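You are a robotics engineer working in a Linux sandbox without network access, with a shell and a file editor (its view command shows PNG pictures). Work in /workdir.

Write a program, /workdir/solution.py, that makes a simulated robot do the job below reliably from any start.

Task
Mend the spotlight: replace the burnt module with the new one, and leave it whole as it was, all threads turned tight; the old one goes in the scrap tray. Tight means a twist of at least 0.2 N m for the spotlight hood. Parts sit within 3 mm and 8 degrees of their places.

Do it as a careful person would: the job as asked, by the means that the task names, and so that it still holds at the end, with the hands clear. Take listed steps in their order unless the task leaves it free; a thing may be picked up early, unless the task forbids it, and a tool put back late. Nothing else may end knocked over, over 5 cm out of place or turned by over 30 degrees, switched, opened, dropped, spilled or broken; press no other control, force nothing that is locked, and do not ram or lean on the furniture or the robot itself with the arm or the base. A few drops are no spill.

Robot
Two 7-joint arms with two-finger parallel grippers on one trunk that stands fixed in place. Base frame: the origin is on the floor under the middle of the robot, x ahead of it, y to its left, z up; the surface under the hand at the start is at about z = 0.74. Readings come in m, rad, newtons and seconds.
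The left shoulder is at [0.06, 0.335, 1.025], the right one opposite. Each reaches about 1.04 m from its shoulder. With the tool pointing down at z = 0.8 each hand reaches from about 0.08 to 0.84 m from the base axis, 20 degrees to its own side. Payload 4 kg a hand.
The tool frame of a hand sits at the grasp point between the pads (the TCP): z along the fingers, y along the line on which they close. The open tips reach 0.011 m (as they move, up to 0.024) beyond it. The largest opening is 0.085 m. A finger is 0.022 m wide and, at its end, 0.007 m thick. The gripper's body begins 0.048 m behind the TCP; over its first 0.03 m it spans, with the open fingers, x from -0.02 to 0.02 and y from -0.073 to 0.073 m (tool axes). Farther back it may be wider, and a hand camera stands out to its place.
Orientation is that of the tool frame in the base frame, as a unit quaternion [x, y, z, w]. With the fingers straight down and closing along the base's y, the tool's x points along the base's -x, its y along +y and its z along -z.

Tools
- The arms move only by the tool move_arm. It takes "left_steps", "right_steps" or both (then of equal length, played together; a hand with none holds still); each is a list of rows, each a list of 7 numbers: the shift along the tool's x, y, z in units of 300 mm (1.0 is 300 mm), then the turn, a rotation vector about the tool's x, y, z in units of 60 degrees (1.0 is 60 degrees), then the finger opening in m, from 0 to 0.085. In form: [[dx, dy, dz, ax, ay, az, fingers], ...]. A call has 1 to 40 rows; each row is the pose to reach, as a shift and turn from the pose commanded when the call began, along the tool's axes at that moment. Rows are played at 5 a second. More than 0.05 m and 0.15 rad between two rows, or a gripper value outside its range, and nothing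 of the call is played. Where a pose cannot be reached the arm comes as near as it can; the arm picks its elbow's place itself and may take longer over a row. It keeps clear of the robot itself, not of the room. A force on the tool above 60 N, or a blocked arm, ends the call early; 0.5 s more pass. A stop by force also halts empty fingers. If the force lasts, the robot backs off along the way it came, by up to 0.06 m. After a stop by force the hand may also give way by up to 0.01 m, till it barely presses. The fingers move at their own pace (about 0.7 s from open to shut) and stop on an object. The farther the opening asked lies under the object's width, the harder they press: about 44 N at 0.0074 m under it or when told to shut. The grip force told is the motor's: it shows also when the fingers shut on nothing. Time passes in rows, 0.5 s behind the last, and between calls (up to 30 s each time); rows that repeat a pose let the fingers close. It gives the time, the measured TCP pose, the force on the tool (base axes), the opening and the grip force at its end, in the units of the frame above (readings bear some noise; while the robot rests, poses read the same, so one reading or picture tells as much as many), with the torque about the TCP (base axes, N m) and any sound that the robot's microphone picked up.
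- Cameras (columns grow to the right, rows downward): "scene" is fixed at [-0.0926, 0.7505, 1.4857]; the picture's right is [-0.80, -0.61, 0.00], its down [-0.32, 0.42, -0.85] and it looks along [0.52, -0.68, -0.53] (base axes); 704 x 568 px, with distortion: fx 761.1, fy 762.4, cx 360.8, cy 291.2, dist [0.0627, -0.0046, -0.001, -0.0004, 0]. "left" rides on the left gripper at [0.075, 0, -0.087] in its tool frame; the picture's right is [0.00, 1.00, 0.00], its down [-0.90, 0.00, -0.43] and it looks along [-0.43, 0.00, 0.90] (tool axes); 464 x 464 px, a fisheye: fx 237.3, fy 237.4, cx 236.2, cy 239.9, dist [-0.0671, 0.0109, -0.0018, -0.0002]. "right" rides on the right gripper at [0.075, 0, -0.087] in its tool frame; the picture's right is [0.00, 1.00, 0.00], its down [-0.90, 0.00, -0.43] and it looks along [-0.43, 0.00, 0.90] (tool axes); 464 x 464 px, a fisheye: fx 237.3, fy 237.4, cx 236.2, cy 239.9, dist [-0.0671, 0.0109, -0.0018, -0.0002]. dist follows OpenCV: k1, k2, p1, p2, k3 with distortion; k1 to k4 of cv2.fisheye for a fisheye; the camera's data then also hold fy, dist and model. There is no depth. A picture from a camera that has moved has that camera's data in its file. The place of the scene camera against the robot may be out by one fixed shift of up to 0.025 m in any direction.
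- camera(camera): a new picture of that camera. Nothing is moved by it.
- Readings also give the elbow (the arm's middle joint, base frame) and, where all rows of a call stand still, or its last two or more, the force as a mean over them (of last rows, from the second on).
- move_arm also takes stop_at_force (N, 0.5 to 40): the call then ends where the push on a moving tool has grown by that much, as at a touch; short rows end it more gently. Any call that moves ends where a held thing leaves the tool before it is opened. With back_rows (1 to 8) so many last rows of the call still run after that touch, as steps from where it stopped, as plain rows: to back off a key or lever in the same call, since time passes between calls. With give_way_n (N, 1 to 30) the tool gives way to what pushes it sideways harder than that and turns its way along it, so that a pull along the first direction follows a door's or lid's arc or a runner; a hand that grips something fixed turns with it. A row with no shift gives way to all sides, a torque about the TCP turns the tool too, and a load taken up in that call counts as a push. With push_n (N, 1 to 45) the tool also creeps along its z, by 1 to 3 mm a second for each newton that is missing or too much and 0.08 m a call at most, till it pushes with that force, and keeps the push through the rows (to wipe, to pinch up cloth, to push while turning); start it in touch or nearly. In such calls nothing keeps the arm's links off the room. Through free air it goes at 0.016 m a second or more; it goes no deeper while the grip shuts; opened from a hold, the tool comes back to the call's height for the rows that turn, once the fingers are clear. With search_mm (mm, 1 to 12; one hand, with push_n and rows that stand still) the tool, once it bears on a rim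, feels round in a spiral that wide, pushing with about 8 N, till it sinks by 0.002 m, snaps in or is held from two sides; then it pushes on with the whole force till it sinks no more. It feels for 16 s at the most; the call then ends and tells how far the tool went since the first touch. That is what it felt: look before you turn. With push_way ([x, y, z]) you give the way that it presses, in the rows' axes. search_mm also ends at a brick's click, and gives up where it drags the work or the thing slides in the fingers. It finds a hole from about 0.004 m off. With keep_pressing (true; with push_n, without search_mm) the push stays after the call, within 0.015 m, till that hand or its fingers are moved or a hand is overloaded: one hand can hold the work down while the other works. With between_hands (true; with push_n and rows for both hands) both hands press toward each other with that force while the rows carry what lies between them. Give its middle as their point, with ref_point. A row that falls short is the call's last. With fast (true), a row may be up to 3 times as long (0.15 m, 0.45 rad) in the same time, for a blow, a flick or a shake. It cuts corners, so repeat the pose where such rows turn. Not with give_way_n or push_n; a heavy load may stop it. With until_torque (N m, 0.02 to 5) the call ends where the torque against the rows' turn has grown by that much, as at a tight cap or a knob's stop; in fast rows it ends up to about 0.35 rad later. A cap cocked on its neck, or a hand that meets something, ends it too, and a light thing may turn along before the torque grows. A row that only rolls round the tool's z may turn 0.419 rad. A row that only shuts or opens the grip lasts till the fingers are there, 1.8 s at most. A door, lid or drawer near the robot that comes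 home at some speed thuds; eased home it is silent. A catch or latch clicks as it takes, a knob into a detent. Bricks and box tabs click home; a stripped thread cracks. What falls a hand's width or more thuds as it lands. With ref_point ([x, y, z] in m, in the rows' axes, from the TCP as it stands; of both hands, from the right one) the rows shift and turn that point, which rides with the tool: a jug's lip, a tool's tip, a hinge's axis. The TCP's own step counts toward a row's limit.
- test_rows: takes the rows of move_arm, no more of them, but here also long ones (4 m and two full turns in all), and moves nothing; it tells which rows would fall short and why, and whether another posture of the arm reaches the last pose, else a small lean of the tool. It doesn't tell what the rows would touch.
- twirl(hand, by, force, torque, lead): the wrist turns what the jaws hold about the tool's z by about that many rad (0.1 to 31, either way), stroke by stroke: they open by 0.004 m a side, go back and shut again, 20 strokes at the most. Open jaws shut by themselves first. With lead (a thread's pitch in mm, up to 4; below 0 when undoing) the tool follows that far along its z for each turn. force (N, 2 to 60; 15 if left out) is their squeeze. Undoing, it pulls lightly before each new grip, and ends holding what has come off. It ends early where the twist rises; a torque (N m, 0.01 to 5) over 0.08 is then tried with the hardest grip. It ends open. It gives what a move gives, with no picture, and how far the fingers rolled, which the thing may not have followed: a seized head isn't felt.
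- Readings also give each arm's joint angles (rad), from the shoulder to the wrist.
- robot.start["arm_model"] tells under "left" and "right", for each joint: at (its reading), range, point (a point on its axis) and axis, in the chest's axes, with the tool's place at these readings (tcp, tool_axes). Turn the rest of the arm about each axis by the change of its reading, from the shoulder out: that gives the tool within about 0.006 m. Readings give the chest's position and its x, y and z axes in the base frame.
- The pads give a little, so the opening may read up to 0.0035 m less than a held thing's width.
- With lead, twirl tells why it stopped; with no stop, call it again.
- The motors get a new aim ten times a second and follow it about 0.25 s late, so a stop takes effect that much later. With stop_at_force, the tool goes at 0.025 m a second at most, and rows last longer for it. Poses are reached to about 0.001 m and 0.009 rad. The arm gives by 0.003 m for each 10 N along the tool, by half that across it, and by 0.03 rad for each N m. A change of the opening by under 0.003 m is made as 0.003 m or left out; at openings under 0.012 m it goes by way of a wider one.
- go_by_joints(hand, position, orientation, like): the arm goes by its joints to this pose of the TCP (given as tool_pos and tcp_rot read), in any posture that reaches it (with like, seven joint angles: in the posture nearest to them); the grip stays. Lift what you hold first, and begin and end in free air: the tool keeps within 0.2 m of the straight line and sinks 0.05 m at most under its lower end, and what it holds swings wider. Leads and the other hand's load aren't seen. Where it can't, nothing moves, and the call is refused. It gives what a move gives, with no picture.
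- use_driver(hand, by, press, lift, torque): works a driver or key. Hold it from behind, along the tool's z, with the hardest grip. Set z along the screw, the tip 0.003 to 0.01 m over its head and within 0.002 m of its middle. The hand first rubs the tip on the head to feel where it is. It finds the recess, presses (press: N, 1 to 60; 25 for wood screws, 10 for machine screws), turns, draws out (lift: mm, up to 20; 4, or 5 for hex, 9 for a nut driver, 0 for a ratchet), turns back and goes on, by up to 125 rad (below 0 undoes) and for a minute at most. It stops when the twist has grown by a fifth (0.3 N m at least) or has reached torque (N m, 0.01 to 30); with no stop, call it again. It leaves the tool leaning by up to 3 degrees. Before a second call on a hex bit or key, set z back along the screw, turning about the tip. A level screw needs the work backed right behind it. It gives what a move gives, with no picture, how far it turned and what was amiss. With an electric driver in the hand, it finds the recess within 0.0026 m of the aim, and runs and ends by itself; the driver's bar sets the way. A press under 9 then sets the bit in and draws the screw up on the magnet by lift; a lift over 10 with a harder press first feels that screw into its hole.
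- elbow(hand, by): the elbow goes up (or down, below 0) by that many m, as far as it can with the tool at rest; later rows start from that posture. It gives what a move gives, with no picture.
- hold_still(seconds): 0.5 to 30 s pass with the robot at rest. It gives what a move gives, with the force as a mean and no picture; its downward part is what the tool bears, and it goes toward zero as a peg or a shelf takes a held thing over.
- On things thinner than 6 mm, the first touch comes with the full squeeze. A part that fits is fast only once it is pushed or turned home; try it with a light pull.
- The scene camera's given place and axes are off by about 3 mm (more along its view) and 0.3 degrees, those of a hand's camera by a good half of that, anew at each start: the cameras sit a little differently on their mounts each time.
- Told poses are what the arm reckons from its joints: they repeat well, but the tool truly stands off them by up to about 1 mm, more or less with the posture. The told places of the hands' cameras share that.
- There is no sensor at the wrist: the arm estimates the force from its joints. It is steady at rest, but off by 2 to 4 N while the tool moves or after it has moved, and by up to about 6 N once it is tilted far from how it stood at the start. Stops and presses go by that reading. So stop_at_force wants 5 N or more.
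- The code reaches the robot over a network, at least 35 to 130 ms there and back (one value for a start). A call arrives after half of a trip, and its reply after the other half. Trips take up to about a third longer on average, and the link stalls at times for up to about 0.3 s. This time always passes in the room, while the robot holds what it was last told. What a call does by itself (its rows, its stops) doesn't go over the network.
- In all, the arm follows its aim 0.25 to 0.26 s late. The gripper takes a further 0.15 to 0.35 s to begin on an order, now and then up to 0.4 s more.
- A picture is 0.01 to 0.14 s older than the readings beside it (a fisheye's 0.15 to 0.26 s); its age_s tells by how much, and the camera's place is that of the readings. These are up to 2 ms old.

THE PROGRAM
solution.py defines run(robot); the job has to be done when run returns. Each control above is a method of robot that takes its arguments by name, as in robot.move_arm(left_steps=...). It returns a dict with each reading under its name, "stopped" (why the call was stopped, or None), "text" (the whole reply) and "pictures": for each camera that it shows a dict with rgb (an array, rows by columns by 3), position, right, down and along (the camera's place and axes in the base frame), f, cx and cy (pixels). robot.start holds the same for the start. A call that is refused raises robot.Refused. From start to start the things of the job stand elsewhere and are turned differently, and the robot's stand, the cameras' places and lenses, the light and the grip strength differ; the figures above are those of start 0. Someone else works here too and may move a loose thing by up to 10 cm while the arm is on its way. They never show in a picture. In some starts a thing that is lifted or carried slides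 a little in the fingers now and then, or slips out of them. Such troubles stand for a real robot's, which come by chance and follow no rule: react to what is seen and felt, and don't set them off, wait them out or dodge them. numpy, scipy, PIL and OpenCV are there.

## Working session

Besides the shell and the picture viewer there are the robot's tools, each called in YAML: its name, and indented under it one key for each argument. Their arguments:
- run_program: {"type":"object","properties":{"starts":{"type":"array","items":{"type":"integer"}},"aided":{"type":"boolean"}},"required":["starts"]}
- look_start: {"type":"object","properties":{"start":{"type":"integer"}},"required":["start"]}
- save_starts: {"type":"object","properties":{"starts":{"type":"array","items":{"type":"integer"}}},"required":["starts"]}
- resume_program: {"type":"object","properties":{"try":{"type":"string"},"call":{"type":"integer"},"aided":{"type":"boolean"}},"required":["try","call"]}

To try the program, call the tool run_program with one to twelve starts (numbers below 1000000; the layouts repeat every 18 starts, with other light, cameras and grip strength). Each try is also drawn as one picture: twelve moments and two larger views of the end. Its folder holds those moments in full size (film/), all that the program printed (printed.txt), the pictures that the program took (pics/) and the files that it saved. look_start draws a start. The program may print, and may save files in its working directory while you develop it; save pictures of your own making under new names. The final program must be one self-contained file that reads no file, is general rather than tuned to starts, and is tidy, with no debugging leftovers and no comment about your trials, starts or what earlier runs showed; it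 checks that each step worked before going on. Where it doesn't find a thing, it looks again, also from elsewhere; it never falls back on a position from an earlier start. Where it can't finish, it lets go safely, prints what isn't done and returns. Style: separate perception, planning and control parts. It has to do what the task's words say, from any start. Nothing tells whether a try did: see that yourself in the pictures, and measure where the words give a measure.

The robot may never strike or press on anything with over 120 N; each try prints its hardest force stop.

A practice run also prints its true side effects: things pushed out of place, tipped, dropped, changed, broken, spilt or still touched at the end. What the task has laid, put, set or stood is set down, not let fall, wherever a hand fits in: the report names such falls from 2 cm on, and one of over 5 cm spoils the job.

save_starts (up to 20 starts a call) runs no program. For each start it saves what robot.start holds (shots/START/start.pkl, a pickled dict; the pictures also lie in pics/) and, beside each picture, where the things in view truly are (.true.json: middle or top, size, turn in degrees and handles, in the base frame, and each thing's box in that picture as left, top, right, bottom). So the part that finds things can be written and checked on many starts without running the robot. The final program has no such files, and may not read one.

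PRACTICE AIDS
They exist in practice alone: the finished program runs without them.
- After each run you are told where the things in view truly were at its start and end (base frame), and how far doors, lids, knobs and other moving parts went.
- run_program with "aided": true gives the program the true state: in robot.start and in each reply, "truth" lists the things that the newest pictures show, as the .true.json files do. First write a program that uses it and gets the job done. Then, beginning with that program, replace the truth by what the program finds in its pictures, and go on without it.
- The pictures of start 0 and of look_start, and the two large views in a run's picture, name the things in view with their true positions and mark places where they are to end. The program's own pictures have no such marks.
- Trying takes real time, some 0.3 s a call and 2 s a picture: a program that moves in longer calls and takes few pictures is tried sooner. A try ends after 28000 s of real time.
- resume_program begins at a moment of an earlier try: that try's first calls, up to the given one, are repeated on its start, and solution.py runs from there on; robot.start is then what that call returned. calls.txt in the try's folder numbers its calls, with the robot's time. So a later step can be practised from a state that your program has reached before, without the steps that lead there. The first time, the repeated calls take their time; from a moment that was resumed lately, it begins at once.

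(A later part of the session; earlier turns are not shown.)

run_program:
  starts: [110,111,112,113,114,115,116,117,119,101]
  aided: true

```text
start 110: the program ran to its end; ended at 578 s after 273 calls; force stops 0; side effects: none; picture: runs/038_start110/film.png
truly, at the start (base frame, m): spotlight body middle [0.676, -0.018, 0.777], turned -46.0 degrees; module middle [0.624, -0.186, 0.747], turned -141.0 degrees; spotlight lens middle [0.652, -0.041, 0.844], turned -46.0 degrees; spotlight hood middle [0.652, -0.041, 0.827], turned -46.0 degrees; scrap tray top [0.859, 0.256, 0.744], turned -125.0 degrees
truly, at the end (base frame, m): spotlight body middle [0.669, -0.011, 0.777], turned -36.0 degrees; spotlight lens middle [0.648, -0.036, 0.844], turned -37.0 degrees; spotlight hood middle [0.649, -0.038, 0.827], turned 85.0 degrees; burnt module middle [0.85, 0.244, 0.751], turned -86.0 degrees; scrap tray top [0.859, 0.256, 0.744], turned -125.0 degrees
The spotlight is mended, and the burnt module is in the scrap tray.

start 111: the program ran to its end; ended at 749 s after 351 calls; force stops 0; side effects: none; picture: runs/038_start111/film.png
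truly, at the start (base frame, m): spotlight body middle [0.621, -0.199, 0.777], turned -39.0 degrees; module middle [0.65, -0.066, 0.747], turned -91.0 degrees; spotlight lens middle [0.6, -0.225, 0.844], turned -39.0 degrees; spotlight hood middle [0.6, -0.225, 0.827], turned -39.0 degrees; scrap tray top [0.601, 0.232, 0.744], turned -110.0 degrees; scrap tray middle [0.601, 0.232, 0.756], turned -110.0 degrees
truly, at the end (base frame, m): spotlight body middle [0.622, -0.199, 0.777], turned -39.0 degrees; spotlight lens middle [0.6, -0.222, 0.844], turned -39.0 degrees; spotlight hood middle [0.6, -0.224, 0.827], turned 33.0 degrees; burnt module middle [0.598, 0.228, 0.751], turned -160.0 degrees; scrap tray top [0.601, 0.232, 0.744], turned -110.0 degrees; scrap tray middle [0.601, 0.232, 0.756], turned -110.0 degrees
Interrupted: the hood slipped in the fingers.
The spotlight is mended, and the burnt module is in the scrap tray.

start 112: the program ran to its end; ended at 1205 s after 603 calls; force stops 0; side effects: none; picture: runs/038_start112/film.png
truly, at the start (base frame, m): spotlight body middle [0.711, -0.113, 0.777], turned -78.0 degrees; module middle [0.45, -0.104, 0.747], turned -32.0 degrees; spotlight lens middle [0.678, -0.12, 0.844], turned -78.0 degrees; spotlight hood middle [0.678, -0.12, 0.827], turned -78.0 degrees; scrap tray top [0.692, 0.117, 0.744], turned 105.0 degrees; scrap tray middle [0.692, 0.117, 0.756], turned 105.0 degrees
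truly, at the end (base frame, m): spotlight body middle [0.703, -0.114, 0.777], turned -75.0 degrees; spotlight lens middle [0.671, -0.122, 0.844], turned -71.0 degrees; spotlight hood middle [0.67, -0.123, 0.827], turned -20.0 degrees; burnt module middle [0.686, 0.116, 0.751], turned -12.0 degrees; scrap tray top [0.692, 0.117, 0.744], turned 105.0 degrees; yellow lamp middle [0.44, -0.82, 0.792], turned -90.0 degrees; red lamp middle [0.516, -0.82, 0.792], turned -90.0 degrees
Interrupted: the right arm was stopped in row 7 (right hand): the arm was blocked; the commanded pose is now the measured one.
Interrupted: the reflector is no longer under the lens.
The spotlight is mended, and the burnt module is in the scrap tray.

start 113: the program ran to its end; ended at 637 s after 310 calls; force stops 0; side effects: none; picture: runs/038_start113/film.png
truly, at the start (base frame, m): spotlight body middle [0.541, -0.038, 0.777], turned -76.0 degrees; module middle [0.695, -0.174, 0.747], turned -179.0 degrees; spotlight lens middle [0.508, -0.046, 0.844], turned -76.0 degrees; spotlight hood middle [0.508, -0.046, 0.827], turned -76.0 degrees; scrap tray top [0.614, 0.273, 0.744], turned -125.0 degrees; scrap tray middle [0.614, 0.273, 0.756], turned -125.0 degrees
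truly, at the end (base frame, m): spotlight body middle [0.54, -0.038, 0.777], turned -74.0 degrees; spotlight hood middle [0.507, -0.046, 0.827], turned 42.0 degrees; burnt module middle [0.609, 0.267, 0.751], turned -101.0 degrees; scrap tray top [0.614, 0.273, 0.744], turned -125.0 degrees; scrap tray middle [0.614, 0.273, 0.756], turned -125.0 degrees
The spotlight is mended, and the burnt module is in the scrap tray.

start 114: the program ran to its end; ended at 633 s after 311 calls; force stops 0; side effects: none; picture: runs/038_start114/film.png
truly, at the start (base frame, m): spotlight body middle [0.676, -0.115, 0.777], turned -109.0 degrees; module middle [0.555, -0.06, 0.747], turned 98.0 degrees; spotlight lens middle [0.644, -0.104, 0.844], turned -109.0 degrees; spotlight hood middle [0.644, -0.104, 0.827], turned -109.0 degrees; scrap tray top [0.622, 0.197, 0.744], turned -56.0 degrees; scrap tray middle [0.622, 0.197, 0.756], turned -56.0 degrees
truly, at the end (base frame, m): spotlight body middle [0.675, -0.11, 0.777], turned -103.0 degrees; spotlight lens middle [0.644, -0.101, 0.844], turned -104.0 degrees; spotlight hood middle [0.642, -0.102, 0.827], turned 23.0 degrees; burnt module middle [0.619, 0.194, 0.751], turned -85.0 degrees; scrap tray top [0.622, 0.197, 0.744], turned -56.0 degrees; scrap tray middle [0.622, 0.197, 0.756], turned -56.0 degrees
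The spotlight is mended, and the burnt module is in the scrap tray.

start 115: the program ran to its end; ended at 1232 s after 645 calls; force stops 0; side effects: none; picture: runs/038_start115/film.png
truly, at the start (base frame, m): spotlight body middle [0.544, -0.004, 0.777], turned -126.0 degrees; module middle [0.562, -0.161, 0.747], turned 108.0 degrees; spotlight lens middle [0.517, 0.015, 0.844], turned -126.0 degrees; spotlight hood middle [0.517, 0.015, 0.827], turned -126.0 degrees; scrap tray top [0.553, 0.267, 0.744], turned -54.0 degrees; scrap tray middle [0.553, 0.267, 0.756], turned -54.0 degrees; leaflet middle [0.831, -0.05, 0.873], turned -87.0 degrees
truly, at the end (base frame, m): spotlight body middle [0.52, -0.019, 0.777], turned -171.0 degrees; module middle [0.515, 0.014, 0.815], turned -171.0 degrees; reflector middle [0.515, 0.014, 0.83], turned 28.0 degrees; spotlight lens middle [0.515, 0.013, 0.844], turned 23.0 degrees; spotlight hood middle [0.487, 0.092, 0.769], turned -53.0 degrees; burnt module middle [0.365, 0.035, 0.747], turned 169.0 degrees; scrap tray top [0.553, 0.267, 0.744], turned -54.0 degrees; scrap tray middle [0.553, 0.267, 0.756], turned -54.0 degrees; red lamp middle [0.466, -0.82, 0.792], turned -90.0 degrees
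Interrupted: the new module slipped in the fingers.
Interrupted: the hood slipped in the fingers.
Interrupted: the hood has fallen where no hand can take it.
Interrupted: the hood has fallen where no hand can take it.
Interrupted: the hood has fallen where no hand can take it.
Interrupted: the hood has fallen where no hand can take it.
Interrupted: the hood has fallen where no hand can take it.
Interrupted: the hood has fallen where no hand can take it.
Interrupted: the hood has fallen where no hand can take it.
Interrupted: the hood has fallen where no hand can take it.
Interrupted: the hood has fallen where no hand can take it.
Interrupted: the hood has fallen where no hand can take it.
Not done: close the lamp and tighten its hood; put the lamp back as it stood; put the burnt module in the tray.

start 116: the program ran to its end; ended at 609 s after 287 calls; force stops 0; side effects: none; picture: runs/038_start116/film.png
truly, at the start (base frame, m): spotlight body middle [0.576, -0.019, 0.777], turned -161.0 degrees; module middle [0.742, 0.043, 0.747], turned 110.0 degrees; spotlight lens middle [0.565, 0.012, 0.844], turned -161.0 degrees; spotlight hood middle [0.565, 0.012, 0.827], turned -161.0 degrees; scrap tray top [0.664, 0.264, 0.744], turned -64.0 degrees; scrap tray middle [0.664, 0.264, 0.756], turned -64.0 degrees
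truly, at the end (base frame, m): spotlight body middle [0.574, -0.017, 0.777], turned -161.0 degrees; spotlight lens middle [0.564, 0.013, 0.844], turned -161.0 degrees; spotlight hood middle [0.563, 0.014, 0.827], turned -160.0 degrees; burnt module middle [0.656, 0.257, 0.751], turned -126.0 degrees; scrap tray top [0.664, 0.264, 0.744], turned -64.0 degrees; yellow lamp middle [0.44, -0.77, 0.792], turned -90.0 degrees; red lamp middle [0.516, -0.77, 0.792], turned -90.0 degrees; scrap tray middle [0.664, 0.264, 0.756], turned -64.0 degrees; long divider middle [0.307, -0.85, 0.773], turned -90.0 degrees; blue lamp middle [0.44, -0.85, 0.792], turned -90.0 degrees
The spotlight is mended, and the burnt module is in the scrap tray.

start 117: the program ran to its end; ended at 593 s after 276 calls; force stops 0; side effects: none; picture: runs/038_start117/film.png
truly, at the start (base frame, m): spotlight body middle [0.682, -0.108, 0.777], turned -101.0 degrees; module middle [0.569, -0.371, 0.747], turned -38.0 degrees; spotlight lens middle [0.649, -0.102, 0.844], turned -101.0 degrees; spotlight hood middle [0.649, -0.102, 0.827], turned -101.0 degrees; scrap tray top [0.587, 0.169, 0.744], turned -85.0 degrees; scrap tray middle [0.587, 0.169, 0.756], turned -85.0 degrees
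truly, at the end (base frame, m): spotlight body middle [0.682, -0.104, 0.777], turned -100.0 degrees; spotlight lens middle [0.651, -0.099, 0.844], turned -99.0 degrees; spotlight hood middle [0.649, -0.099, 0.827], turned -8.0 degrees; burnt module middle [0.588, 0.167, 0.751], turned -128.0 degrees; scrap tray top [0.587, 0.169, 0.744], turned -85.0 degrees; scrap tray middle [0.587, 0.169, 0.756], turned -85.0 degrees
The spotlight is mended, and the burnt module is in the scrap tray.

start 119: the program ran to its end; ended at 724 s after 325 calls; force stops 0; side effects: none; picture: runs/038_start119/film.png
truly, at the start (base frame, m): spotlight body middle [0.743, 0.112, 0.777], turned -69.0 degrees; module middle [0.682, -0.094, 0.747], turned -40.0 degrees; spotlight lens middle [0.712, 0.1, 0.844], turned -69.0 degrees; spotlight hood middle [0.712, 0.1, 0.827], turned -69.0 degrees; scrap tray top [0.67, 0.312, 0.744], turned -60.0 degrees; scrap tray middle [0.67, 0.312, 0.756], turned -60.0 degrees
truly, at the end (base frame, m): spotlight body middle [0.749, 0.106, 0.777], turned -74.0 degrees; spotlight lens middle [0.718, 0.096, 0.844], turned -112.0 degrees; spotlight hood middle [0.716, 0.097, 0.827], turned -75.0 degrees; burnt module middle [0.663, 0.305, 0.751], turned -68.0 degrees; scrap tray top [0.67, 0.312, 0.744], turned -60.0 degrees; yellow lamp middle [0.54, -0.77, 0.792], turned -90.0 degrees; scrap tray middle [0.67, 0.312, 0.756], turned -60.0 degrees; long divider middle [0.407, -0.85, 0.773], turned -90.0 degrees
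The spotlight is mended, and the burnt module is in the scrap tray.

start 101: the program ran to its end; ended at 706 s after 322 calls; force stops 0; side effects: none; picture: runs/038_start101/film.png
truly, at the start (base frame, m): spotlight body middle [0.743, 0.112, 0.777], turned -69.0 degrees; module middle [0.682, -0.094, 0.747], turned -40.0 degrees; spotlight lens middle [0.711, 0.1, 0.844], turned -69.0 degrees; spotlight hood middle [0.711, 0.1, 0.827], turned -69.0 degrees; scrap tray top [0.669, 0.312, 0.744], turned -60.0 degrees; scrap tray middle [0.669, 0.312, 0.756], turned -60.0 degrees
truly, at the end (base frame, m): spotlight body middle [0.746, 0.103, 0.777], turned -79.0 degrees; spotlight lens middle [0.715, 0.096, 0.844], turned -119.0 degrees; spotlight hood middle [0.713, 0.097, 0.827], turned -68.0 degrees; burnt module middle [0.667, 0.306, 0.751], turned -136.0 degrees; scrap tray top [0.669, 0.312, 0.744], turned -60.0 degrees; yellow lamp middle [0.54, -0.77, 0.792], turned -90.0 degrees; scrap tray middle [0.669, 0.312, 0.756], turned -60.0 degrees
The spotlight is mended, and the burnt module is in the scrap tray.
```

```bash
cd /workdir && cp -r runs/038_start115 runs/038_start112 dev/keep/; grep -v "stops so far" runs/038_start115/dev.txt | cut -c1-230 | sed -n 30,175p
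```

```text
 268 #128       -> sight new module moved 0.6 [ 0.5621 -0.161   0.74  ] err [0.1 0.  0. ]
 271 #131    carry left [0.516 0.014 0.831] y248 l0
 274 #132      STOP stopped in row 9 (left hand): the held thing left the tool; the commanded pose is now the measured one
 275 #133      TROUBLE in carry the new module slipped in the fingers
 275 #133    TROUBLE in put_in the new module slipped in the fingers
 275 #133  let_go
 285 #137    release_lamp
 302 #147   -> inspect lamp body True dz 0.0 err [ 0.1 -0.2  0. ] off axis [0. 0.] axis [0.5159 0.0139] hd -81.2 -81.0
 302 #147  find_loose_parts
 344 #170     -> examine lens and reflector [0.574  0.0945 0.7675] tilt 0 true [0.574, 0.095, 0.751] 0
 357 #176     -> examine new module [ 0.5625 -0.1625  0.7475] tilt 0 true [0.563, -0.162, 0.747] 0
 368 #182     -> examine burnt module [0.3645 0.035  0.7465] tilt 0 true [0.365, 0.035, 0.747] 0
 378 #188     -> examine hood [0.4545 0.0955 0.769 ] tilt 0 true [0.455, 0.096, 0.767] 0
 378 #188    stand_up ('lens and reflector', array([0.574 , 0.0945, 0.7675]), array([0., 0., 1.]))
 378 #188    stand_up ('new module', array([ 0.5625, -0.1625,  0.7475]), array([0., 0., 1.]))
 378 #188    stand_up ('burnt module', array([0.3645, 0.035 , 0.7465]), array([0., 0., 1.]))
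 378 #188    stand_up ('hood', array([0.4545, 0.0955, 0.769 ]), array([0., 0., 1.]))
 385 #190  make_ready
 395 #196     -> inspect lamp body True dz 0.0 err [0.1 0.  0. ] off axis [0. 0.] axis [0.5159 0.0141] hd -81.2 -81.0
 395 #196    hold_lamp
 416 #207   -> inspect lamp body True dz 0.0 err [-0.4  0.1  0. ] off axis [0.1 0.1] axis [0.5153 0.0141] hd -81.0 -81.0
 416 #207  put_in new module
 416 #207    pick_up left new module
 420 #209       -> sight new module moved 0.3 [ 0.5628 -0.1626  0.74  ] err [-0.2 -0.6  0. ]
 423 #211       -> sight new module moved 0.3 [ 0.5629 -0.1623  0.74  ] err [-0.1 -0.3  0. ]
 430 #214       -> sight new module moved 0.1 [ 0.5628 -0.1623  0.74  ] err [-0.2 -0.3  0. ]
 432 #217    carry left [0.515 0.014 0.831] y188 l0
 439 #219    seat [0.5153 0.0142 0.821 ] 0.808
 439 #220       -> look_at_part new module foot [0.5163 0.0144 0.8355] err [0.3 0.4 0.5] in hand [ 0.5  0.1 22.9] tilt 0 holes err 0.5
 446 #226       -> look_at_part new module foot [0.515  0.0147 0.8086] err [ 0.  -0.3  0.6] in hand [ 0.5  0.1 22.9] tilt 0 holes err 0.1
 458 #234   -> inspect new module True dz 0.6 err [-0.5 -0.5  0.6] off axis [-0.5  0.5] axis [0.515 0.014] hd -81.0 -81.0
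 458 #234  put_in lens and reflector
 458 #234    pick_up left lens and reflector
 465 #237       -> sight lens and reflector moved 0.1 [0.5741 0.0946 0.74  ] err [ 0.1 -0.4  0. ]
 471 #240       -> sight lens and reflector moved 0.4 [0.5745 0.0947 0.74  ] err [ 0.5 -0.3  0. ]
 474 #242    carry left [0.515 0.014 0.842] y195 l0
 479 #244    seat [0.5147 0.0143 0.828 ] 0.819
 479 #245       -> look_at_part lens and reflector foot [0.5149 0.0143 0.8418] err [-0.1  0.3 -0.2] in hand [ 0.7 -0.3 23.3] tilt 0
 483 #249       -> look_at_part lens and reflector foot [0.5149 0.0138 0.8191] err [-0.1 -0.2  0.1] in hand [ 0.7 -0.3 23.5] tilt 0
 495 #257   -> inspect lens and reflector True dz 0.0 err [-0.4 -0.6  0. ] off axis [-0.1 -0.5] axis [0.5147 0.0139] hd -81.0 -81.0
 495 #257  put_in hood
 495 #257    pick_up left hood
 498 #259       -> sight hood moved 0.6 [0.4551 0.0953 0.74  ] err [ 0.1 -0.7  0. ]
 504 #262       -> sight hood moved 0.1 [0.4551 0.0954 0.74  ] err [ 0.1 -0.6  0. ]
 506 #264    carry left [0.515 0.014 0.84 ] y255 l0
 511 #266      STOP stopped in row 13 (left hand): the held thing left the tool; the commanded pose is now the measured one
 512 #267      TROUBLE in carry the hood slipped in the fingers
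 512 #267    TROUBLE in put_in the hood slipped in the fingers
 512 #267  let_go
 523 #271    release_lamp
 540 #281   -> inspect lens and reflector True dz 0.2 err [-0.1  0.1  0.2] off axis [ 0.1 -0.9] axis [0.5148 0.014 ] hd -81.0 -81.0
 540 #281  find_loose_parts
 583 #304     -> examine hood [0.4865 0.0915 0.77  ] tilt 89 true [0.487, 0.092, 0.769] 90
 592 #310     -> examine burnt module [0.3645 0.035  0.746 ] tilt 0 true [0.365, 0.035, 0.747] 0
 592 #310    stand_up ('hood', array([0.4865, 0.0915, 0.77  ]), array([0.812 , 0.5833, 0.0189]))
 592 #310      tip ('hood', array([0.4865, 0.0915, 0.77  ]), array([0.812 , 0.5833, 0.0189]))
 592 #310        TROUBLE in tip the hood has fallen where no hand can take it
 592 #310      TROUBLE in stand_up the hood has fallen where no hand can take it
 592 #310    TROUBLE in find_loose_parts the hood has fallen where no hand can take it
 592 #310  let_go
 610 #318   -> inspect lens and reflector True dz 0.0 err [-0.3 -0.1  0. ] off axis [ 0.1 -1. ] axis [0.5146 0.0139] hd -81.0 -81.0
 610 #318  find_loose_parts
 651 #341     -> examine hood [0.4865 0.0915 0.77  ] tilt 89 true [0.487, 0.092, 0.769] 90
 661 #347     -> examine burnt module [0.3645 0.035  0.7465] tilt 0 true [0.365, 0.035, 0.747] 0
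 661 #347    stand_up ('hood', array([0.4865, 0.0915, 0.77  ]), array([0.8013, 0.5978, 0.0233]))
 661 #347      tip ('hood', array([0.4865, 0.0915, 0.77  ]), array([0.8013, 0.5978, 0.0233]))
 661 #347        TROUBLE in tip the hood has fallen where no hand can take it
 661 #347      TROUBLE in stand_up the hood has fallen where no hand can take it
 661 #347    TROUBLE in find_loose_parts the hood has fallen where no hand can take it
 661 #347  let_go
 678 #355   -> inspect lens and reflector True dz 0.2 err [-0.3  0.   0.2] off axis [ 0.1 -0.9] axis [0.5146 0.0139] hd -81.0 -81.0
 678 #355  find_loose_parts
 720 #378     -> examine hood [0.4865 0.0915 0.77  ] tilt 88 true [0.487, 0.092, 0.769] 90
 729 #384     -> examine burnt module [0.3645 0.035  0.7465] tilt 0 true [0.365, 0.035, 0.747] 0
 729 #384    stand_up ('hood', array([0.4865, 0.0915, 0.77  ]), array([0.8072, 0.5892, 0.0351]))
 729 #384      tip ('hood', array([0.4865, 0.0915, 0.77  ]), array([0.8072, 0.5892, 0.0351]))
 729 #384        TROUBLE in tip the hood has fallen where no hand can take it
 729 #384      TROUBLE in stand_up the hood has fallen where no hand can take it
 729 #384    TROUBLE in find_loose_parts the hood has fallen where no hand can take it
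 729 #384  let_go
 746 #392   -> inspect lens and reflector True dz 0.0 err [-0.2 -0.1  0. ] off axis [ 0.2 -0.9] axis [0.5146 0.0138] hd -81.0 -81.0
 746 #392  find_loose_parts
 788 #415     -> examine hood [0.4865 0.0915 0.7695] tilt 88 true [0.487, 0.092, 0.769] 90
 798 #421     -> examine burnt module [0.3645 0.035  0.746 ] tilt 0 true [0.365, 0.035, 0.747] 0
 798 #421    stand_up ('hood', array([0.4865, 0.0915, 0.7695]), array([0.8072, 0.5892, 0.0351]))
 798 #421      tip ('hood', array([0.4865, 0.0915, 0.7695]), array([0.8072, 0.5892, 0.0351]))
 798 #421        TROUBLE in tip the hood has fallen where no hand can take it
 798 #421      TROUBLE in stand_up the hood has fallen where no hand can take it
 798 #421    TROUBLE in find_loose_parts the hood has fallen where no hand can take it
 798 #421  let_go
 816 #429   -> inspect lens and reflector True dz -0.2 err [-0.5 -0.2 -0.2] off axis [ 0.3 -0.9] axis [0.5142 0.0137] hd -81.0 -81.0
 816 #429  find_loose_parts
 858 #452     -> examine hood [0.4865 0.091  0.77  ] tilt 88 true [0.487, 0.092, 0.769] 90
 868 #458     -> examine burnt module [0.3645 0.035  0.7465] tilt 0 true [0.365, 0.035, 0.747] 0
 868 #458    stand_up ('hood', array([0.4865, 0.091 , 0.77  ]), array([0.8072, 0.5892, 0.0351]))
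 868 #458      tip ('hood', array([0.4865, 0.091 , 0.77  ]), array([0.8072, 0.5892, 0.0351]))
 868 #458        TROUBLE in tip the hood has fallen where no hand can take it
 868 #458      TROUBLE in stand_up the hood has fallen where no hand can take it
 868 #458    TROUBLE in find_loose_parts the hood has fallen where no hand can take it
 868 #458  let_go
 886 #466   -> inspect lens and reflector True dz 0.0 err [-0.4  0.   0. ] off axis [ 0.2 -1. ] axis [0.5144 0.014 ] hd -81.0 -81.0
 886 #466  find_loose_parts
 928 #489     -> examine hood [0.4865 0.0915 0.7705] tilt 89 true [0.487, 0.092, 0.769] 90
 938 #495     -> examine burnt module [0.3645 0.035  0.746 ] tilt 0 true [0.365, 0.035, 0.747] 0
 938 #495    stand_up ('hood', array([0.4865, 0.0915, 0.7705]), array([0.8013, 0.5978, 0.0233]))
 938 #495      tip ('hood', array([0.4865, 0.0915, 0.7705]), array([0.8013, 0.5978, 0.0233]))
 938 #495        TROUBLE in tip the hood has fallen where no hand can take it
 938 #495      TROUBLE in stand_up the hood has fallen where no hand can take it
 938 #495    TROUBLE in find_loose_parts the hood has fallen where no hand can take it
 938 #495  let_go
 956 #503   -> inspect lens and reflector True dz -0.2 err [-0.3 -0.1 -0.2] off axis [ 0.2 -1. ] axis [0.5145 0.0139] hd -81.0 -81.0
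 956 #503  find_loose_parts
 997 #526     -> examine hood [0.4865 0.0915 0.7705] tilt 89 true [0.487, 0.092, 0.769] 90
1008 #532     -> examine burnt module [0.3645 0.035  0.746 ] tilt 0 true [0.365, 0.035, 0.747] 0
1008 #532    stand_up ('hood', array([0.4865, 0.0915, 0.7705]), array([0.8013, 0.5978, 0.0233]))
1008 #532      tip ('hood', array([0.4865, 0.0915, 0.7705]), array([0.8013, 0.5978, 0.0233]))
1008 #532        TROUBLE in tip the hood has fallen where no hand can take it
1008 #532      TROUBLE in stand_up the hood has fallen where no hand can take it
1008 #532    TROUBLE in find_loose_parts the hood has fallen where no hand can take it
1008 #532  let_go
1027 #540   -> inspect lens and reflector True dz -0.2 err [-0.5 -0.1 -0.2] off axis [ 0.1 -0.9] axis [0.5144 0.0138] hd -81.0 -81.0
1027 #540  find_loose_parts
1070 #563     -> examine hood [0.4865 0.0915 0.77  ] tilt 88 true [0.487, 0.092, 0.769] 90
1081 #569     -> examine burnt module [0.3645 0.035  0.7465] tilt 0 true [0.365, 0.035, 0.747] 0
1081 #569    stand_up ('hood', array([0.4865, 0.0915, 0.77  ]), array([0.8072, 0.5892, 0.0351]))
1081 #569      tip ('hood', array([0.4865, 0.0915, 0.77  ]), array([0.8072, 0.5892, 0.0351]))
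1081 #569        TROUBLE in tip the hood has fallen where no hand can take it
1081 #569      TROUBLE in stand_up the hood has fallen where no hand can take it
1081 #569    TROUBLE in find_loose_parts the hood has fallen where no hand can take it
1081 #569  let_go
1099 #577   -> inspect lens and reflector True dz 0.0 err [-0.2  0.2  0. ] off axis [ 0.1 -0.9] axis [0.5147 0.0141] hd -81.0 -81.0
1099 #577  find_loose_parts
1141 #600     -> examine hood [0.4865 0.0915 0.7705] tilt 88 true [0.487, 0.092, 0.769] 90
1152 #606     -> examine burnt module [0.3645 0.035  0.746 ] tilt 0 true [0.365, 0.035, 0.747] 0
1152 #606    stand_up ('hood', array([0.4865, 0.0915, 0.7705]), array([0.8072, 0.5892, 0.0351]))
1152 #606      tip ('hood', array([0.4865, 0.0915, 0.7705]), array([0.8072, 0.5892, 0.0351]))
1152 #606        TROUBLE in tip the hood has fallen where no hand can take it
1152 #606      TROUBLE in stand_up the hood has fallen where no hand can take it
1152 #606    TROUBLE in find_loose_parts the hood has fallen where no hand can take it
1152 #606  let_go
1170 #614   -> inspect lens and reflector True dz 0.2 err [-0.2 -0.2  0.2] off axis [ 0.2 -0.9] axis [0.5146 0.0137] hd -81.0 -81.0
1170 #614  find_loose_parts
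1213 #637     -> examine hood [0.486  0.0915 0.77  ] tilt 88 true [0.487, 0.092, 0.769] 90
1224 #643     -> examine burnt module [0.3645 0.035  0.7465] tilt 0 true [0.365, 0.035, 0.747] 0
1224 #643    stand_up ('hood', array([0.486 , 0.0915, 0.77  ]), array([0.8072, 0.5892, 0.0351]))
1224 #643      tip ('hood', array([0.486 , 0.0915, 0.77  ]), array([0.8072, 0.5892, 0.0351]))
```

View /workdir/runs/038_start115/film.png

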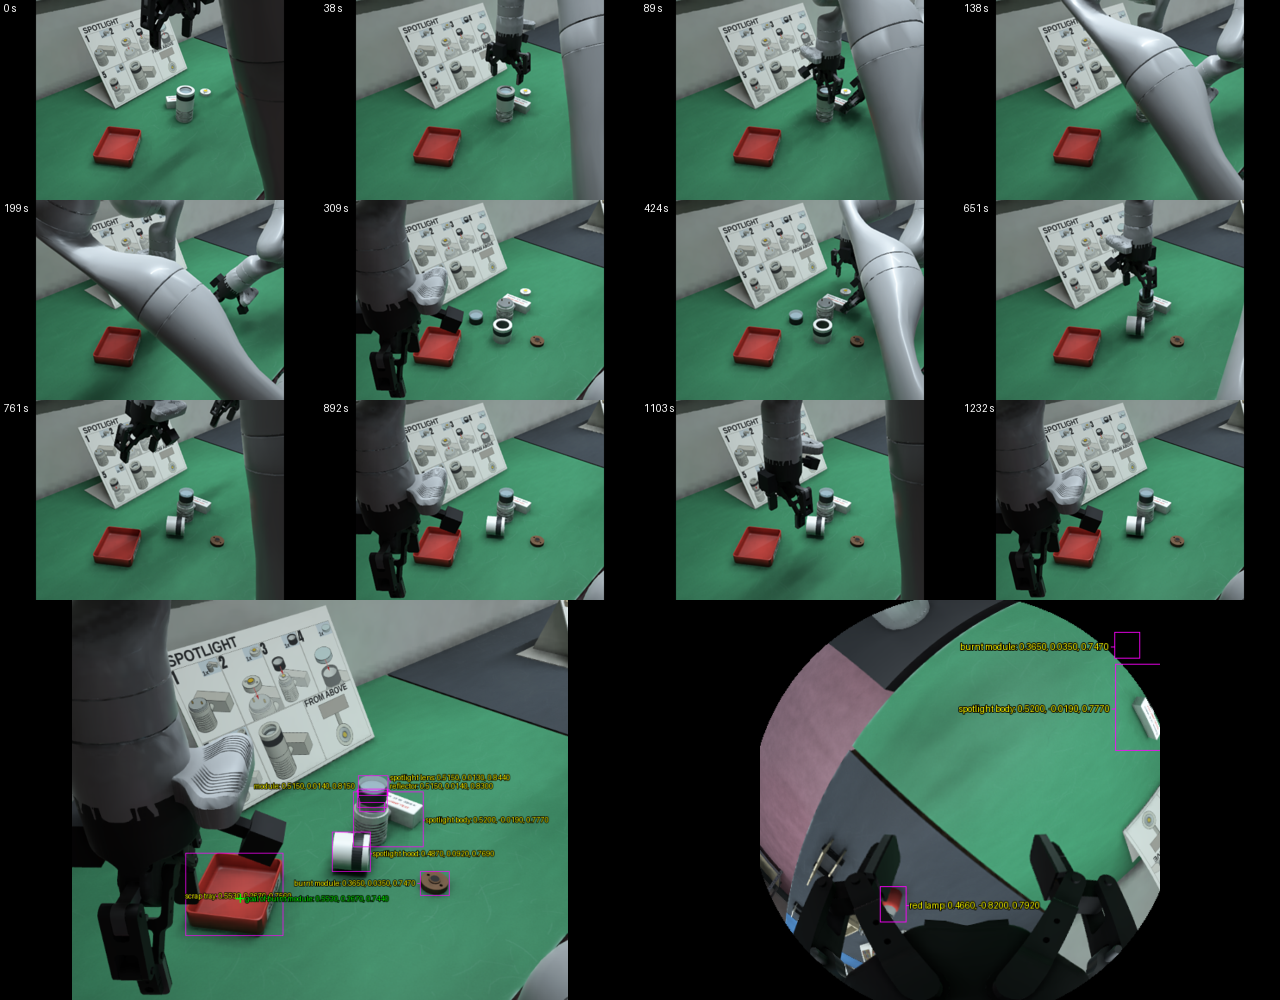

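```bash
cd /workdir && ls runs | wc -l; for r in runs/* ; do if [ -f $r/printed.txt ]; then n=$(grep -c "x_drop\|EMULATED\|def drop" $r/solution.py); echo "$(basename $r) $n | $(cat $r/printed.txt | sed 's/Interrupted: //' | cut -c1-42 | uniq | tr '\n' '|')"; fi; done | cut -c1-220; cat dev/src/x_drop.py
```

```text
122
002_start1 0 | {'spotlight body': {'name': 'spotlight bod|time: 1.6|left_tool_pos: [0.4201, 0.3505, 1.0501]|left_tcp_rot: [-0.001, 1.0, -0.001, 0.001]|left_wrist_force: [-0.9, -0.1, 0.8]|left_wrist_torque: [-0.2, 0.07, 0
003_start1 0 | {'stopped': None, 'text': 'every row is in|time: 2.1|left_tool_pos: [0.5518, 0.1317, 0.8878]|left_tcp_rot: [0.317, 0.899, -0.099, 0.285|left_wrist_force: [0.5, 1.2, 1.7]|left_wrist_torque: [-0.31, 0.03, -0
004_start1 0 | t 127.6 right [0.5623, 0.0214, 0.8469] w 0|    ['fingers rolled: -1.571', 'strokes: 2|   truth: [('body', [0.584, 0.048, 0.778],|t 142.4 right [0.5633, 0.0218, 0.8475] w 0|    ['fingers rolled: -1.571', 's
005_start1 0 | t 256.1 right [0.5618, 0.0217, 0.9431] w 0|t 258.2 right [0.4402, -0.2007, 0.9405] w |t 259.8 right [0.4411, -0.1993, 0.8047] w |t 261.5 right [0.4407, -0.1999, 0.7951] w |   truth: [('body', [0.584, 0.048
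006_start1 0 | t 300.2 right [0.5625, 0.0218, 0.9205] w 0|t 302.2 right [0.6212, -0.2191, 0.9206] w |t 303.6 right [0.6211, -0.2215, 0.7748] w |t 305.6 right [0.6209, -0.2205, 0.7626] w |   truth: [('body', [0.584, 0.048
007_start1 0 | big 1.4 [-0.7 -0.5  0.2] [0. 2. 0.] [-0.4,| still 2.4 [-0.7 -0.2  0.6] [0. 0. 0.] [-0| still 3.5 [-0.7 -0.2  0.6] [0. 0. 0.] [-0| still 4.6 [-0.7 -0.2  0.6] [0. 0. 0.] [-0|down hold3 6.2 [-0.1 -0.7  0.2] [
008_start1 0 | 0 0 0 [0.00e+00 5.00e-01 8.44e+02] [2.000e|0 0 0 [3.00e-01 1.00e-01 8.45e+02] [3.000e|1 0 0 [ 1.300e+00 -3.000e-01  8.454e+02] [|-1 0 0 [-1.200e+00  5.000e-01  8.451e+02] |0 1 0 [-2.000e-01  1.600e+00  8.4
009_start1 0 | 0 0 0 [ -0.9   0.3 850.4] [  0.7   0.5 843|1 0 0 [  0.6   0.  850.2] [  0.7   0.1 843|-1 0 0 [ -0.4  -0.8 849.4] [ -1.    0.1 84|0 1 0 [ -0.3   0.8 849.8] [  0.2   1.6 845|0 -1 0 [  0.2  -1.3 849.6] [  0.5
010_start1 0 | t 427.7 right [0.563, 0.0222, 0.8511] w 0.|    ['fingers rolled: 3.142', 'strokes: 2'|[0.563, 0.022, 0.833] -40.0 [0.584, 0.048,|t 447.6 right [0.5627, 0.0219, 0.851] w 0.|    ['fingers rolled: 3.142', 'st
011_start1 0 | worker right d [51. 55.]|turn twist 0.27 0.01|hold 0.036 [2.7 0.9 1.1] [0.414, 0.775, 0.|break -0.15; break -0.27; break -0.35; bre|undo 0.26 0.14 [1.4 0.8 0.3] [1.3 0.4 0.8]|undo 0.16 0.2 [ 2.3 -0.8  0.9]
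011_start11 0 | worker left d [ 21. -50.]|  OFF left 8.4 [0.712 0.1   0.9  ] [-19.6 |  OFF left 9.2 [0.712 0.1   0.9  ] [-20.1 |  OFF left 10.1 [0.712 0.1   0.9  ] [-20.7|  OFF left 11.1 [0.712 0.1   0.9  ] [-20.8|  OFF 
012_start0 0 | 2 posture left [ 0.009  0.323 -0.492  1.61|5 posture right [ 0.012  0.319 -0.478  1.6|5 worker right [72. 72.] False|21 hold 0.036 [-2.2  0.4  1.1] [ 0.48   0.|24 calib [ 1.066  0.922  1.176  1.367 -0.8|28
012_start11 0 | 16 posture left [ 0.04   0.312 -0.445  1.6|18 posture right [ 0.017  0.316 -0.473  1.|Traceback (most recent call last):|  File "<frozen runpy>", line 203, in _run|  File "<frozen runpy>", line 88, in _ru
012_start13 0 | 2 posture left [ 0.017  0.321 -0.478  1.61|4 posture right [ 0.014  0.318 -0.478  1.6|4 worker left [-12. -52.] False|4 fetch right|13    hand shut new module [-0.2 -0.3 17.1|15    hand up new module [-0.
012_start17 0 | 2 posture left [ 0.009  0.323 -0.485  1.61|5 posture right [ 0.009  0.319 -0.485  1.6|5 worker left [-13. -78.] False|5 fetch left|12 MOVED new module [ 0.495 -0.183  0.74 ]|19    hand shut new module [-0
012_start3 0 | 3 posture left [ 0.045  0.316 -0.44   1.61|8 posture right [ 0.023  0.318 -0.466  1.6|8 worker right [51. 51.] True|8 fetch right|15 MOVED new module [ 0.65  -0.066  0.74 ]|19 MOVED new module [ 0.708 -0.0
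012_start6 0 | 2 posture left [ 0.01   0.323 -0.482  1.61|5 posture right [ 0.014  0.321 -0.476  1.6|5 worker right [-19.  51.] False|5 fetch right|14    hand shut new module [ 0.2 -0.  17.4|16    hand up new module [-0.
012_start7 0 | 2 posture left [ 0.017  0.323 -0.476  1.61|4 posture right [ 0.014  0.318 -0.478  1.6|4 worker left [-36. -51.] False|4 fetch left|15    hand shut new module [-0.  -0.4 17.9|17    hand up new module [ 0.  
012_start8 0 | 2 posture left [ 0.014  0.321 -0.478  1.61|5 posture right [ 0.007  0.326 -0.492  1.6|5 worker left [-71. -71.] False|5 fetch left|14    hand shut new module [-0.5 -0.1 18.1|16    hand up new module [-0.6 
013_start0 0 | The spotlight is mended, and the burnt mod|
013_start11 0 | The spotlight is mended, and the burnt mod|
013_start6 0 | The spotlight is mended, and the burnt mod|
014_start1 0 | The spotlight is mended, and the burnt mod|
014_start10 0 | the hood slipped out of the fingers.|The spotlight is mended, and the burnt mod|
014_start13 0 | The spotlight is mended, and the burnt mod|
014_start14 0 | something is in the way under the lens and|the lens and reflector did not stay in its|Not done: close the lamp and tighten its h|
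014_start17 0 | The spotlight is mended, and the burnt mod|
014_start2 0 | The spotlight is mended, and the burnt mod|
014_start3 0 | the left hand did not get to [ 0.38  -0.25|the right hand did not get to [ 0.598 -0.2|Not done: put the burnt module in the tray|
014_start4 0 | The spotlight is mended, and the burnt mod|
014_start5 0 | The spotlight is mended, and the burnt mod|
014_start7 0 | The spotlight is mended, and the burnt mod|
014_start8 0 | the burnt module slipped out of the finger|The spotlight is mended, and the burnt mod|
014_start9 0 | The spotlight is mended, and the burnt mod|
015_start10 0 | 
016_start0 0 | 
017_start4 0 | 
018_start14 0 | the new module slipped in the fingers.|the lens and reflector slipped in the fing|the new module slipped in the fingers.|the new module has fallen where no hand ca|the new module does not stand up.|the le
018_start3 0 | the new module slipped in the fingers.|not found: reflector.|the fingers met something on their way to |the new module did not stay in its place.|Not done: replace the module; close the la|
018_start5 0 | the new module slipped in the fingers.|the lens slipped in the fingers.|The spotlight is mended, and the burnt mod|
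018_start8 0 | the lens and reflector slipped in the fing|the reflector has rolled away.|move_arm was refused: row 1 steps farther |Not done: replace the module; close the la|
019_start1 0 | the lens and reflector slipped in the fing|the reflector slipped in the fingers.|the reflector did not stay in its place.|Not done: close the lamp and tighten its h|
019_start14 0 | the new module slipped in the fingers.|the lens and reflector slipped in the fing|the new module slipped in the fingers.|the left hand did not get to [ 0.333 -0.03|the fingers met something on their way t
019_start3 0 | the new module slipped in the fingers.|not found: new module.|Not done: replace the module; close the la|
019_start8 0 | the lens and reflector slipped in the fing|the reflector slipped in the fingers.|the burnt module slipped in the fingers.|the reflector did not stay in its place.|Not done: close the lamp and tighten its h
020_start1 0 | the lens and reflector slipped in the fing|the reflector slipped in the fingers.|The spotlight is mended, and the burnt mod|
020_start10 0 | the new module slipped in the fingers.|the lens and reflector slipped in the fing|the reflector slipped in the fingers.|not found: lens.|Not done: replace the module; close the la|
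020_start13 0 | the new module slipped in the fingers.|the new module lies where the left hand ca|Not done: replace the module; close the la|
020_start3 0 | the new module slipped in the fingers.|The spotlight is mended, and the burnt mod|
020_start7 0 | the burnt module slipped in the fingers.|the lens and reflector slipped in the fing|the reflector slipped in the fingers.|not found: lens.|Not done: close the lamp and tighten its h|
020_start8 0 | the hood slipped in the fingers.|the new module slipped in the fingers.|not found: new module.|Not done: replace the module; close the la|
021_start18 0 | The spotlight is mended, and the burnt mod|
021_start20 0 | The spotlight is mended, and the burnt mod|
021_start22 0 | The spotlight is mended, and the burnt mod|
021_start24 0 | The spotlight is mended, and the burnt mod|
021_start27 0 | The spotlight is mended, and the burnt mod|
021_start29 0 | The spotlight is mended, and the burnt mod|
021_start30 0 | The spotlight is mended, and the burnt mod|
021_start33 0 | the hood slipped in the fingers.|The spotlight is mended, and the burnt mod|
021_start34 0 | The spotlight is mended, and the burnt mod|
021_start35 0 | The spotlight is mended, and the burnt mod|
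022_start35 0 | -0.09/118 -0.36/118 -0.31/118 -0.33/119 -0|
023_start13 0 | the lamp has been moved.|the new module slipped in the fingers.|The spotlight is mended, and the burnt mod|
023_start19 0 | the fingers did not close on the hood.|the burnt module slipped in the fingers.|the new module slipped in the fingers.|The spotlight is mended, and the burnt mod|
023_start21 0 | the burnt module slipped in the fingers.|the lamp has been moved.|the new module slipped in the fingers.|the new module lies where the right hand c|The spotlight is mended, and the burnt mod|
023_start23 0 | the lamp has been moved.|the new module slipped in the fingers.|the fingers did not close on the hood.|The spotlight is mended, and the burnt mod|
023_start25 0 | the lamp has been moved.|the lens and reflector slipped in the fing|the new module slipped in the fingers.|the new module has fallen where no hand ca|Not done: replace the module; close the la|
023_start28 0 | the left hand did not get to [0.734 0.071 |the new module slipped in the fingers.|the lamp has been moved.|the burnt module slipped in the fingers.|The spotlight is mended, and the burnt mod|
023_start32 0 | the new module slipped in the fingers.|no longer in the lamp: reflector.|not found: reflector.|Not done: replace the module; close the la|
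023_start8 0 | the new module lies where the left hand ca|the lens and reflector slipped in the fing|the lamp has been moved.|the new module slipped in the fingers.|The spotlight is mended, and the burnt mod|
027_start40 0 | MIX 64 Lamp(axis=array([ 0.678 , -0.1201, |MIXED [ 0.6836 -0.0241  0.74  ] -95.0|the burnt module slipped in the fingers.|The spotlight is mended, and the burnt mod|END [ 0.6811 -0.0256  0.74  ] -108.0|
027_start47 0 | MIX 1 Lamp(axis=array([0.7114, 0.1002, 0.7|MIXED [0.7148 0.0543 0.74  ] -82.0|the fingers did not close on the hood.|The spotlight is mended, and the burnt mod|END [0.7146 0.0531 0.74  ] -85.0|
027_start50 0 | MIX 400 Lamp(axis=array([ 0.5136, -0.0439,|MIXED [ 0.4909 -0.0173  0.74  ] -116.0|The spotlight is mended, and the burnt mod|END [ 0.4896 -0.0178  0.74  ] -115.0|
027_start64 0 | MIX 1 Lamp(axis=array([0.6488, 0.0341, 0.7|MIXED [ 0.7073 -0.0687  0.74  ] -45.0|The spotlight is mended, and the burnt mod|END [ 0.7047 -0.0681  0.74  ] -44.0|
027_start70 0 | MIX 400 Lamp(axis=array([ 0.5357, -0.0642,|MIXED [ 0.5647 -0.0832  0.74  ] -61.0|The spotlight is mended, and the burnt mod|END [ 0.5627 -0.0812  0.74  ] -61.0|
027_start92 0 | MIX 2 Lamp(axis=array([ 0.6513, -0.041 ,  |MIXED [0.7248 0.0339 0.74  ] -33.0|the lamp could not be made out.|the lamp has been moved.|the lamp could not be made out.|Not done: replace the module; close t
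028_start42 0 | MIX 401 Lamp(axis=array([ 0.644 , -0.1034,|MIXED [ 0.633  -0.0477  0.74  ] -139.0|The spotlight is mended, and the burnt mod|END [ 0.6339 -0.048   0.74  ] -141.0|
028_start47 0 | MIX 1 Lamp(axis=array([0.7115, 0.1002, 0.7|MIXED [0.7158 0.0543 0.74  ] -82.0|no longer in the lamp: new module, reflect|not found: new module, lens.|Not done: replace the module; close the la|END [0.6798
028_start51 0 | MIX 42 Lamp(axis=array([ 0.6227, -0.0331, |MIXED [0.687  0.0085 0.74  ] 0.0|The spotlight is mended, and the burnt mod|END [0.6844 0.0095 0.74  ] -1.0|
028_start63 0 | MIX 5 Lamp(axis=array([ 0.6493, -0.1017,  |MIXED [0.6993 0.0008 0.74  ] -146.0|The spotlight is mended, and the burnt mod|END [ 0.6988 -0.0029  0.74  ] -147.0|
028_start92 0 | MIX 2 Lamp(axis=array([ 0.6513, -0.041 ,  |MIXED [0.7238 0.0329 0.74  ] -33.0|The spotlight is mended, and the burnt mod|END [0.6948 0.0639 0.74  ] -33.0|
029_start47 0 | MIX 1 Lamp(axis=array([0.7114, 0.1003, 0.7|MIXED [0.7148 0.0563 0.74  ] -82.0|the burnt module slipped in the fingers.|The spotlight is mended, and the burnt mod|END [0.7176 0.0587 0.74  ] -86.0|
029_start92 0 | MIX 2 Lamp(axis=array([ 0.6513, -0.041 ,  |MIXED [0.7238 0.0329 0.74  ] -33.0|The spotlight is mended, and the burnt mod|END [0.7218 0.0339 0.74  ] -33.0|
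030_start47 0 | the hood slipped in the fingers.|the reflector is no longer under the lens.|the reflector slipped in the fingers.|the hood slipped in the fingers.|The spotlight is mended, and the burnt mod|
030_start92 0 | The spotlight is mended, and the burnt mod|
031_start63 0 | no longer in the lamp: reflector.|the lamp did not turn with its hood.|The spotlight is mended, and the burnt mod|
031_start92 0 | the reflector is no longer under the lens.|the reflector slipped in the fingers.|The spotlight is mended, and the burnt mod|
032_start73 0 | the lamp has been moved.|the burnt module slipped in the fingers.|the lens and reflector slipped in the fing|The spotlight is mended, and the burnt mod|
032_start76 0 | the lamp has been moved.|the fingers did not close on the hood.|the lens and reflector slipped in the fing|the reflector slipped in the fingers.|the lens slipped in the fingers.|The spotlight is mended, a
032_start79 0 | the fingers did not close on the hood.|the hood slipped in the fingers.|the lamp did not turn with its hood.|the right hand did not get to [ 0.52  -0.0|the lamp could not be made out.|Not done: close the 
032_start82 0 | the lamp has been moved.|the hood slipped in the fingers.|not found: hood.|Not done: close the lamp and tighten its h|
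032_start85 0 | the lamp has been moved.|the new module slipped in the fingers.|the fingers met something on their way to |the hood slipped in the fingers.|the hood lies where the left hand cannot t|The spotlight is mend
032_start88 0 | the lamp has been moved.|the fingers met something on their way to |the lens and reflector slipped in the fing|the lamp has been moved.|the burnt module slipped in the fingers.|The spotlight is mended, an
033_start79 0 | [{'name': 'spotlight hood', 'centre': [0.5|-15.0:0.33/-0.11(34,-173) -15.7:0.31/0.28(|back|-55.0:0.73/-0.18(20,-174) -54.7:0.53/-0.34|open|-23.1:0.17/0.20(50,-173) -24.0:0.06/0.09(5|-30.9:0.03/-0.06(50,-1
034_start79 0 | plain|-128:0.19/1N/0.6(29,-134) -129:0.15/1N/0.7|down|-138:0.23/6N/0.6(29,-144) -138:0.24/11N/0.|push|-161:-0.02/20N/-10.6(20,-154) -163:0.07/29|
035_start79 0 | 1092 #1    over [0.516  0.0178 0.8407] [0.|1092 #1    press_and_turn_on 0.20943951023|1104 #4     -> press_and_turn_on 0.38 [0.5|1104 #4    pressed [0.518  0.0164 0.8259] |1105 #5    still [0.518  0.0164 
036_start10 0 | the reflector is no longer under the lens.|The spotlight is mended, and the burnt mod|
036_start17 0 | the hood slipped in the fingers.|The spotlight is mended, and the burnt mod|
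036_start28 0 | The spotlight is mended, and the burnt mod|
036_start29 0 | the left arm was stopped in row 7 (left ha|The spotlight is mended, and the burnt mod|
036_start63 0 | the hood slipped in the fingers.|not found: hood.|Not done: close the lamp and tighten its h|
036_start79 0 | The spotlight is mended, and the burnt mod|
037_start100 0 | the lamp did not turn with its hood.|The spotlight is mended, and the burnt mod|
037_start101 0 | the left hand did not get to [0.53  0.05  |the left hand did not get to [0.694 0.106 |The spotlight is mended, and the burnt mod|
037_start102 0 | The spotlight is mended, and the burnt mod|
037_start103 0 | The spotlight is mended, and the burnt mod|
037_start104 0 | The spotlight is mended, and the burnt mod|
037_start105 0 | The spotlight is mended, and the burnt mod|
037_start106 0 | The spotlight is mended, and the burnt mod|
037_start107 0 | The spotlight is mended, and the burnt mod|
037_start108 0 | The spotlight is mended, and the burnt mod|
037_start109 0 | the hood slipped in the fingers.|The spotlight is mended, and the burnt mod|
038_start101 0 | The spotlight is mended, and the burnt mod|
038_start110 0 | The spotlight is mended, and the burnt mod|
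038_start111 0 | the hood slipped in the fingers.|The spotlight is mended, and the burnt mod|
038_start112 0 | the right arm was stopped in row 7 (right |the reflector is no longer under the lens.|The spotlight is mended, and the burnt mod|
038_start113 0 | The spotlight is mended, and the burnt mod|
038_start114 0 | The spotlight is mended, and the burnt mod|
038_start115 0 | the new module slipped in the fingers.|the hood slipped in the fingers.|the hood has fallen where no hand can take|Not done: close the lamp and tighten its h|
038_start116 0 | The spotlight is mended, and the burnt mod|
038_start117 0 | The spotlight is mended, and the burnt mod|
038_start119 0 | The spotlight is mended, and the burnt mod|

ATTEMPTS=10
class Drop: rng=None; n=0; MAX=2; P=0.3; DS=[0.0,0.008,0.016,0.022,0.028,0.034,0.04,0.1]
_carry=Job.carry
def carry(s,arm,goal,floor=TABLE):
    if Drop.rng is None: Drop.rng=np.random.default_rng(int(abs(arm.link.robot.start['left_tool_pos'][0])*1e5))
    r=Drop.rng
    if Drop.n<Drop.MAX and r.random()<Drop.P*(0.5 if arm.part is OLD else 1):
        d=r.choice([0.0,0.006,0.012,0.1,0.13] if arm.part in (OPTICS,LENS) else Drop.DS); way=s.bench.route(arm.side,arm.part,arm.aim,goal,floor)
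        fine=[(i,a.towards(b,t)) for i,(a,b) in enumerate(zip(way,way[1:])) for t in np.linspace(0,1,8)]
        i,p=min(fine,key=lambda x:abs(apart(x[1].position,s.bench.lamp.axis)-d))
        arm.go(way[0],step=0.01); arm.go(*way[1:i+1],p,pause=False)
        Drop.n+=1; say('DROP',arm.part.name,'d %.3f'%apart(p.position,s.bench.lamp.axis),'foot',arm.foot)
        arm.link.call('move_arm',**{arm.side.name+'_steps':[[0,0,0,0,0,0,2*arm.part.radius+0.012]]*4})
        arm.link.call('move_arm',**{arm.side.name+'_steps':[[0,0,-0.04/0.3,0,0,0,2*arm.part.radius+0.012]]*2}); arm.aim=arm.aim.backed(0.04)
        arm.set_fingers(arm.opening)
        say('NOT NOTICED')
    return _carry(s,arm,goal,floor)
Job.carry=carry

class Fib: rng=None; done=set()
def fib(name,p,action):
    f=getattr(Job,name)
    def wrapped(s,*a,**k):
        if Fib.rng is None: Fib.rng=np.random.default_rng(int(abs(s.link.robot.start['left_tool_pos'][1])*1e5))
        if name not in Fib.done and Fib.rng.random()<p:
            Fib.done.add(name); d=Fib.rng.uniform(0.05,0.1)*unit(Fib.rng.uniform(0,6.28)); say('DROP-FIB',name,d); action(s,d,*a)
        return f(s,*a,**k)
    setattr(Job,name,wrapped)
def f_lamp(s,d,*a): s.bench.lamp=replace(s.bench.lamp,axis=s.bench.lamp.axis+d)
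def f_tray(s,d,*a): s.bench.tray=replace(s.bench.tray,centre=s.bench.tray.centre+d)
def f_part(s,d,arm,part,*a): s.bench.places[part]=s.bench.places[part]+d
fib('make_ready',0.3,f_lamp); fib('hold_lamp',0.3,f_lamp); fib('turn_lamp',0.3,f_lamp); fib('carry_to_tray',0.6,f_tray); fib('pick_up',0.2,f_part)
```

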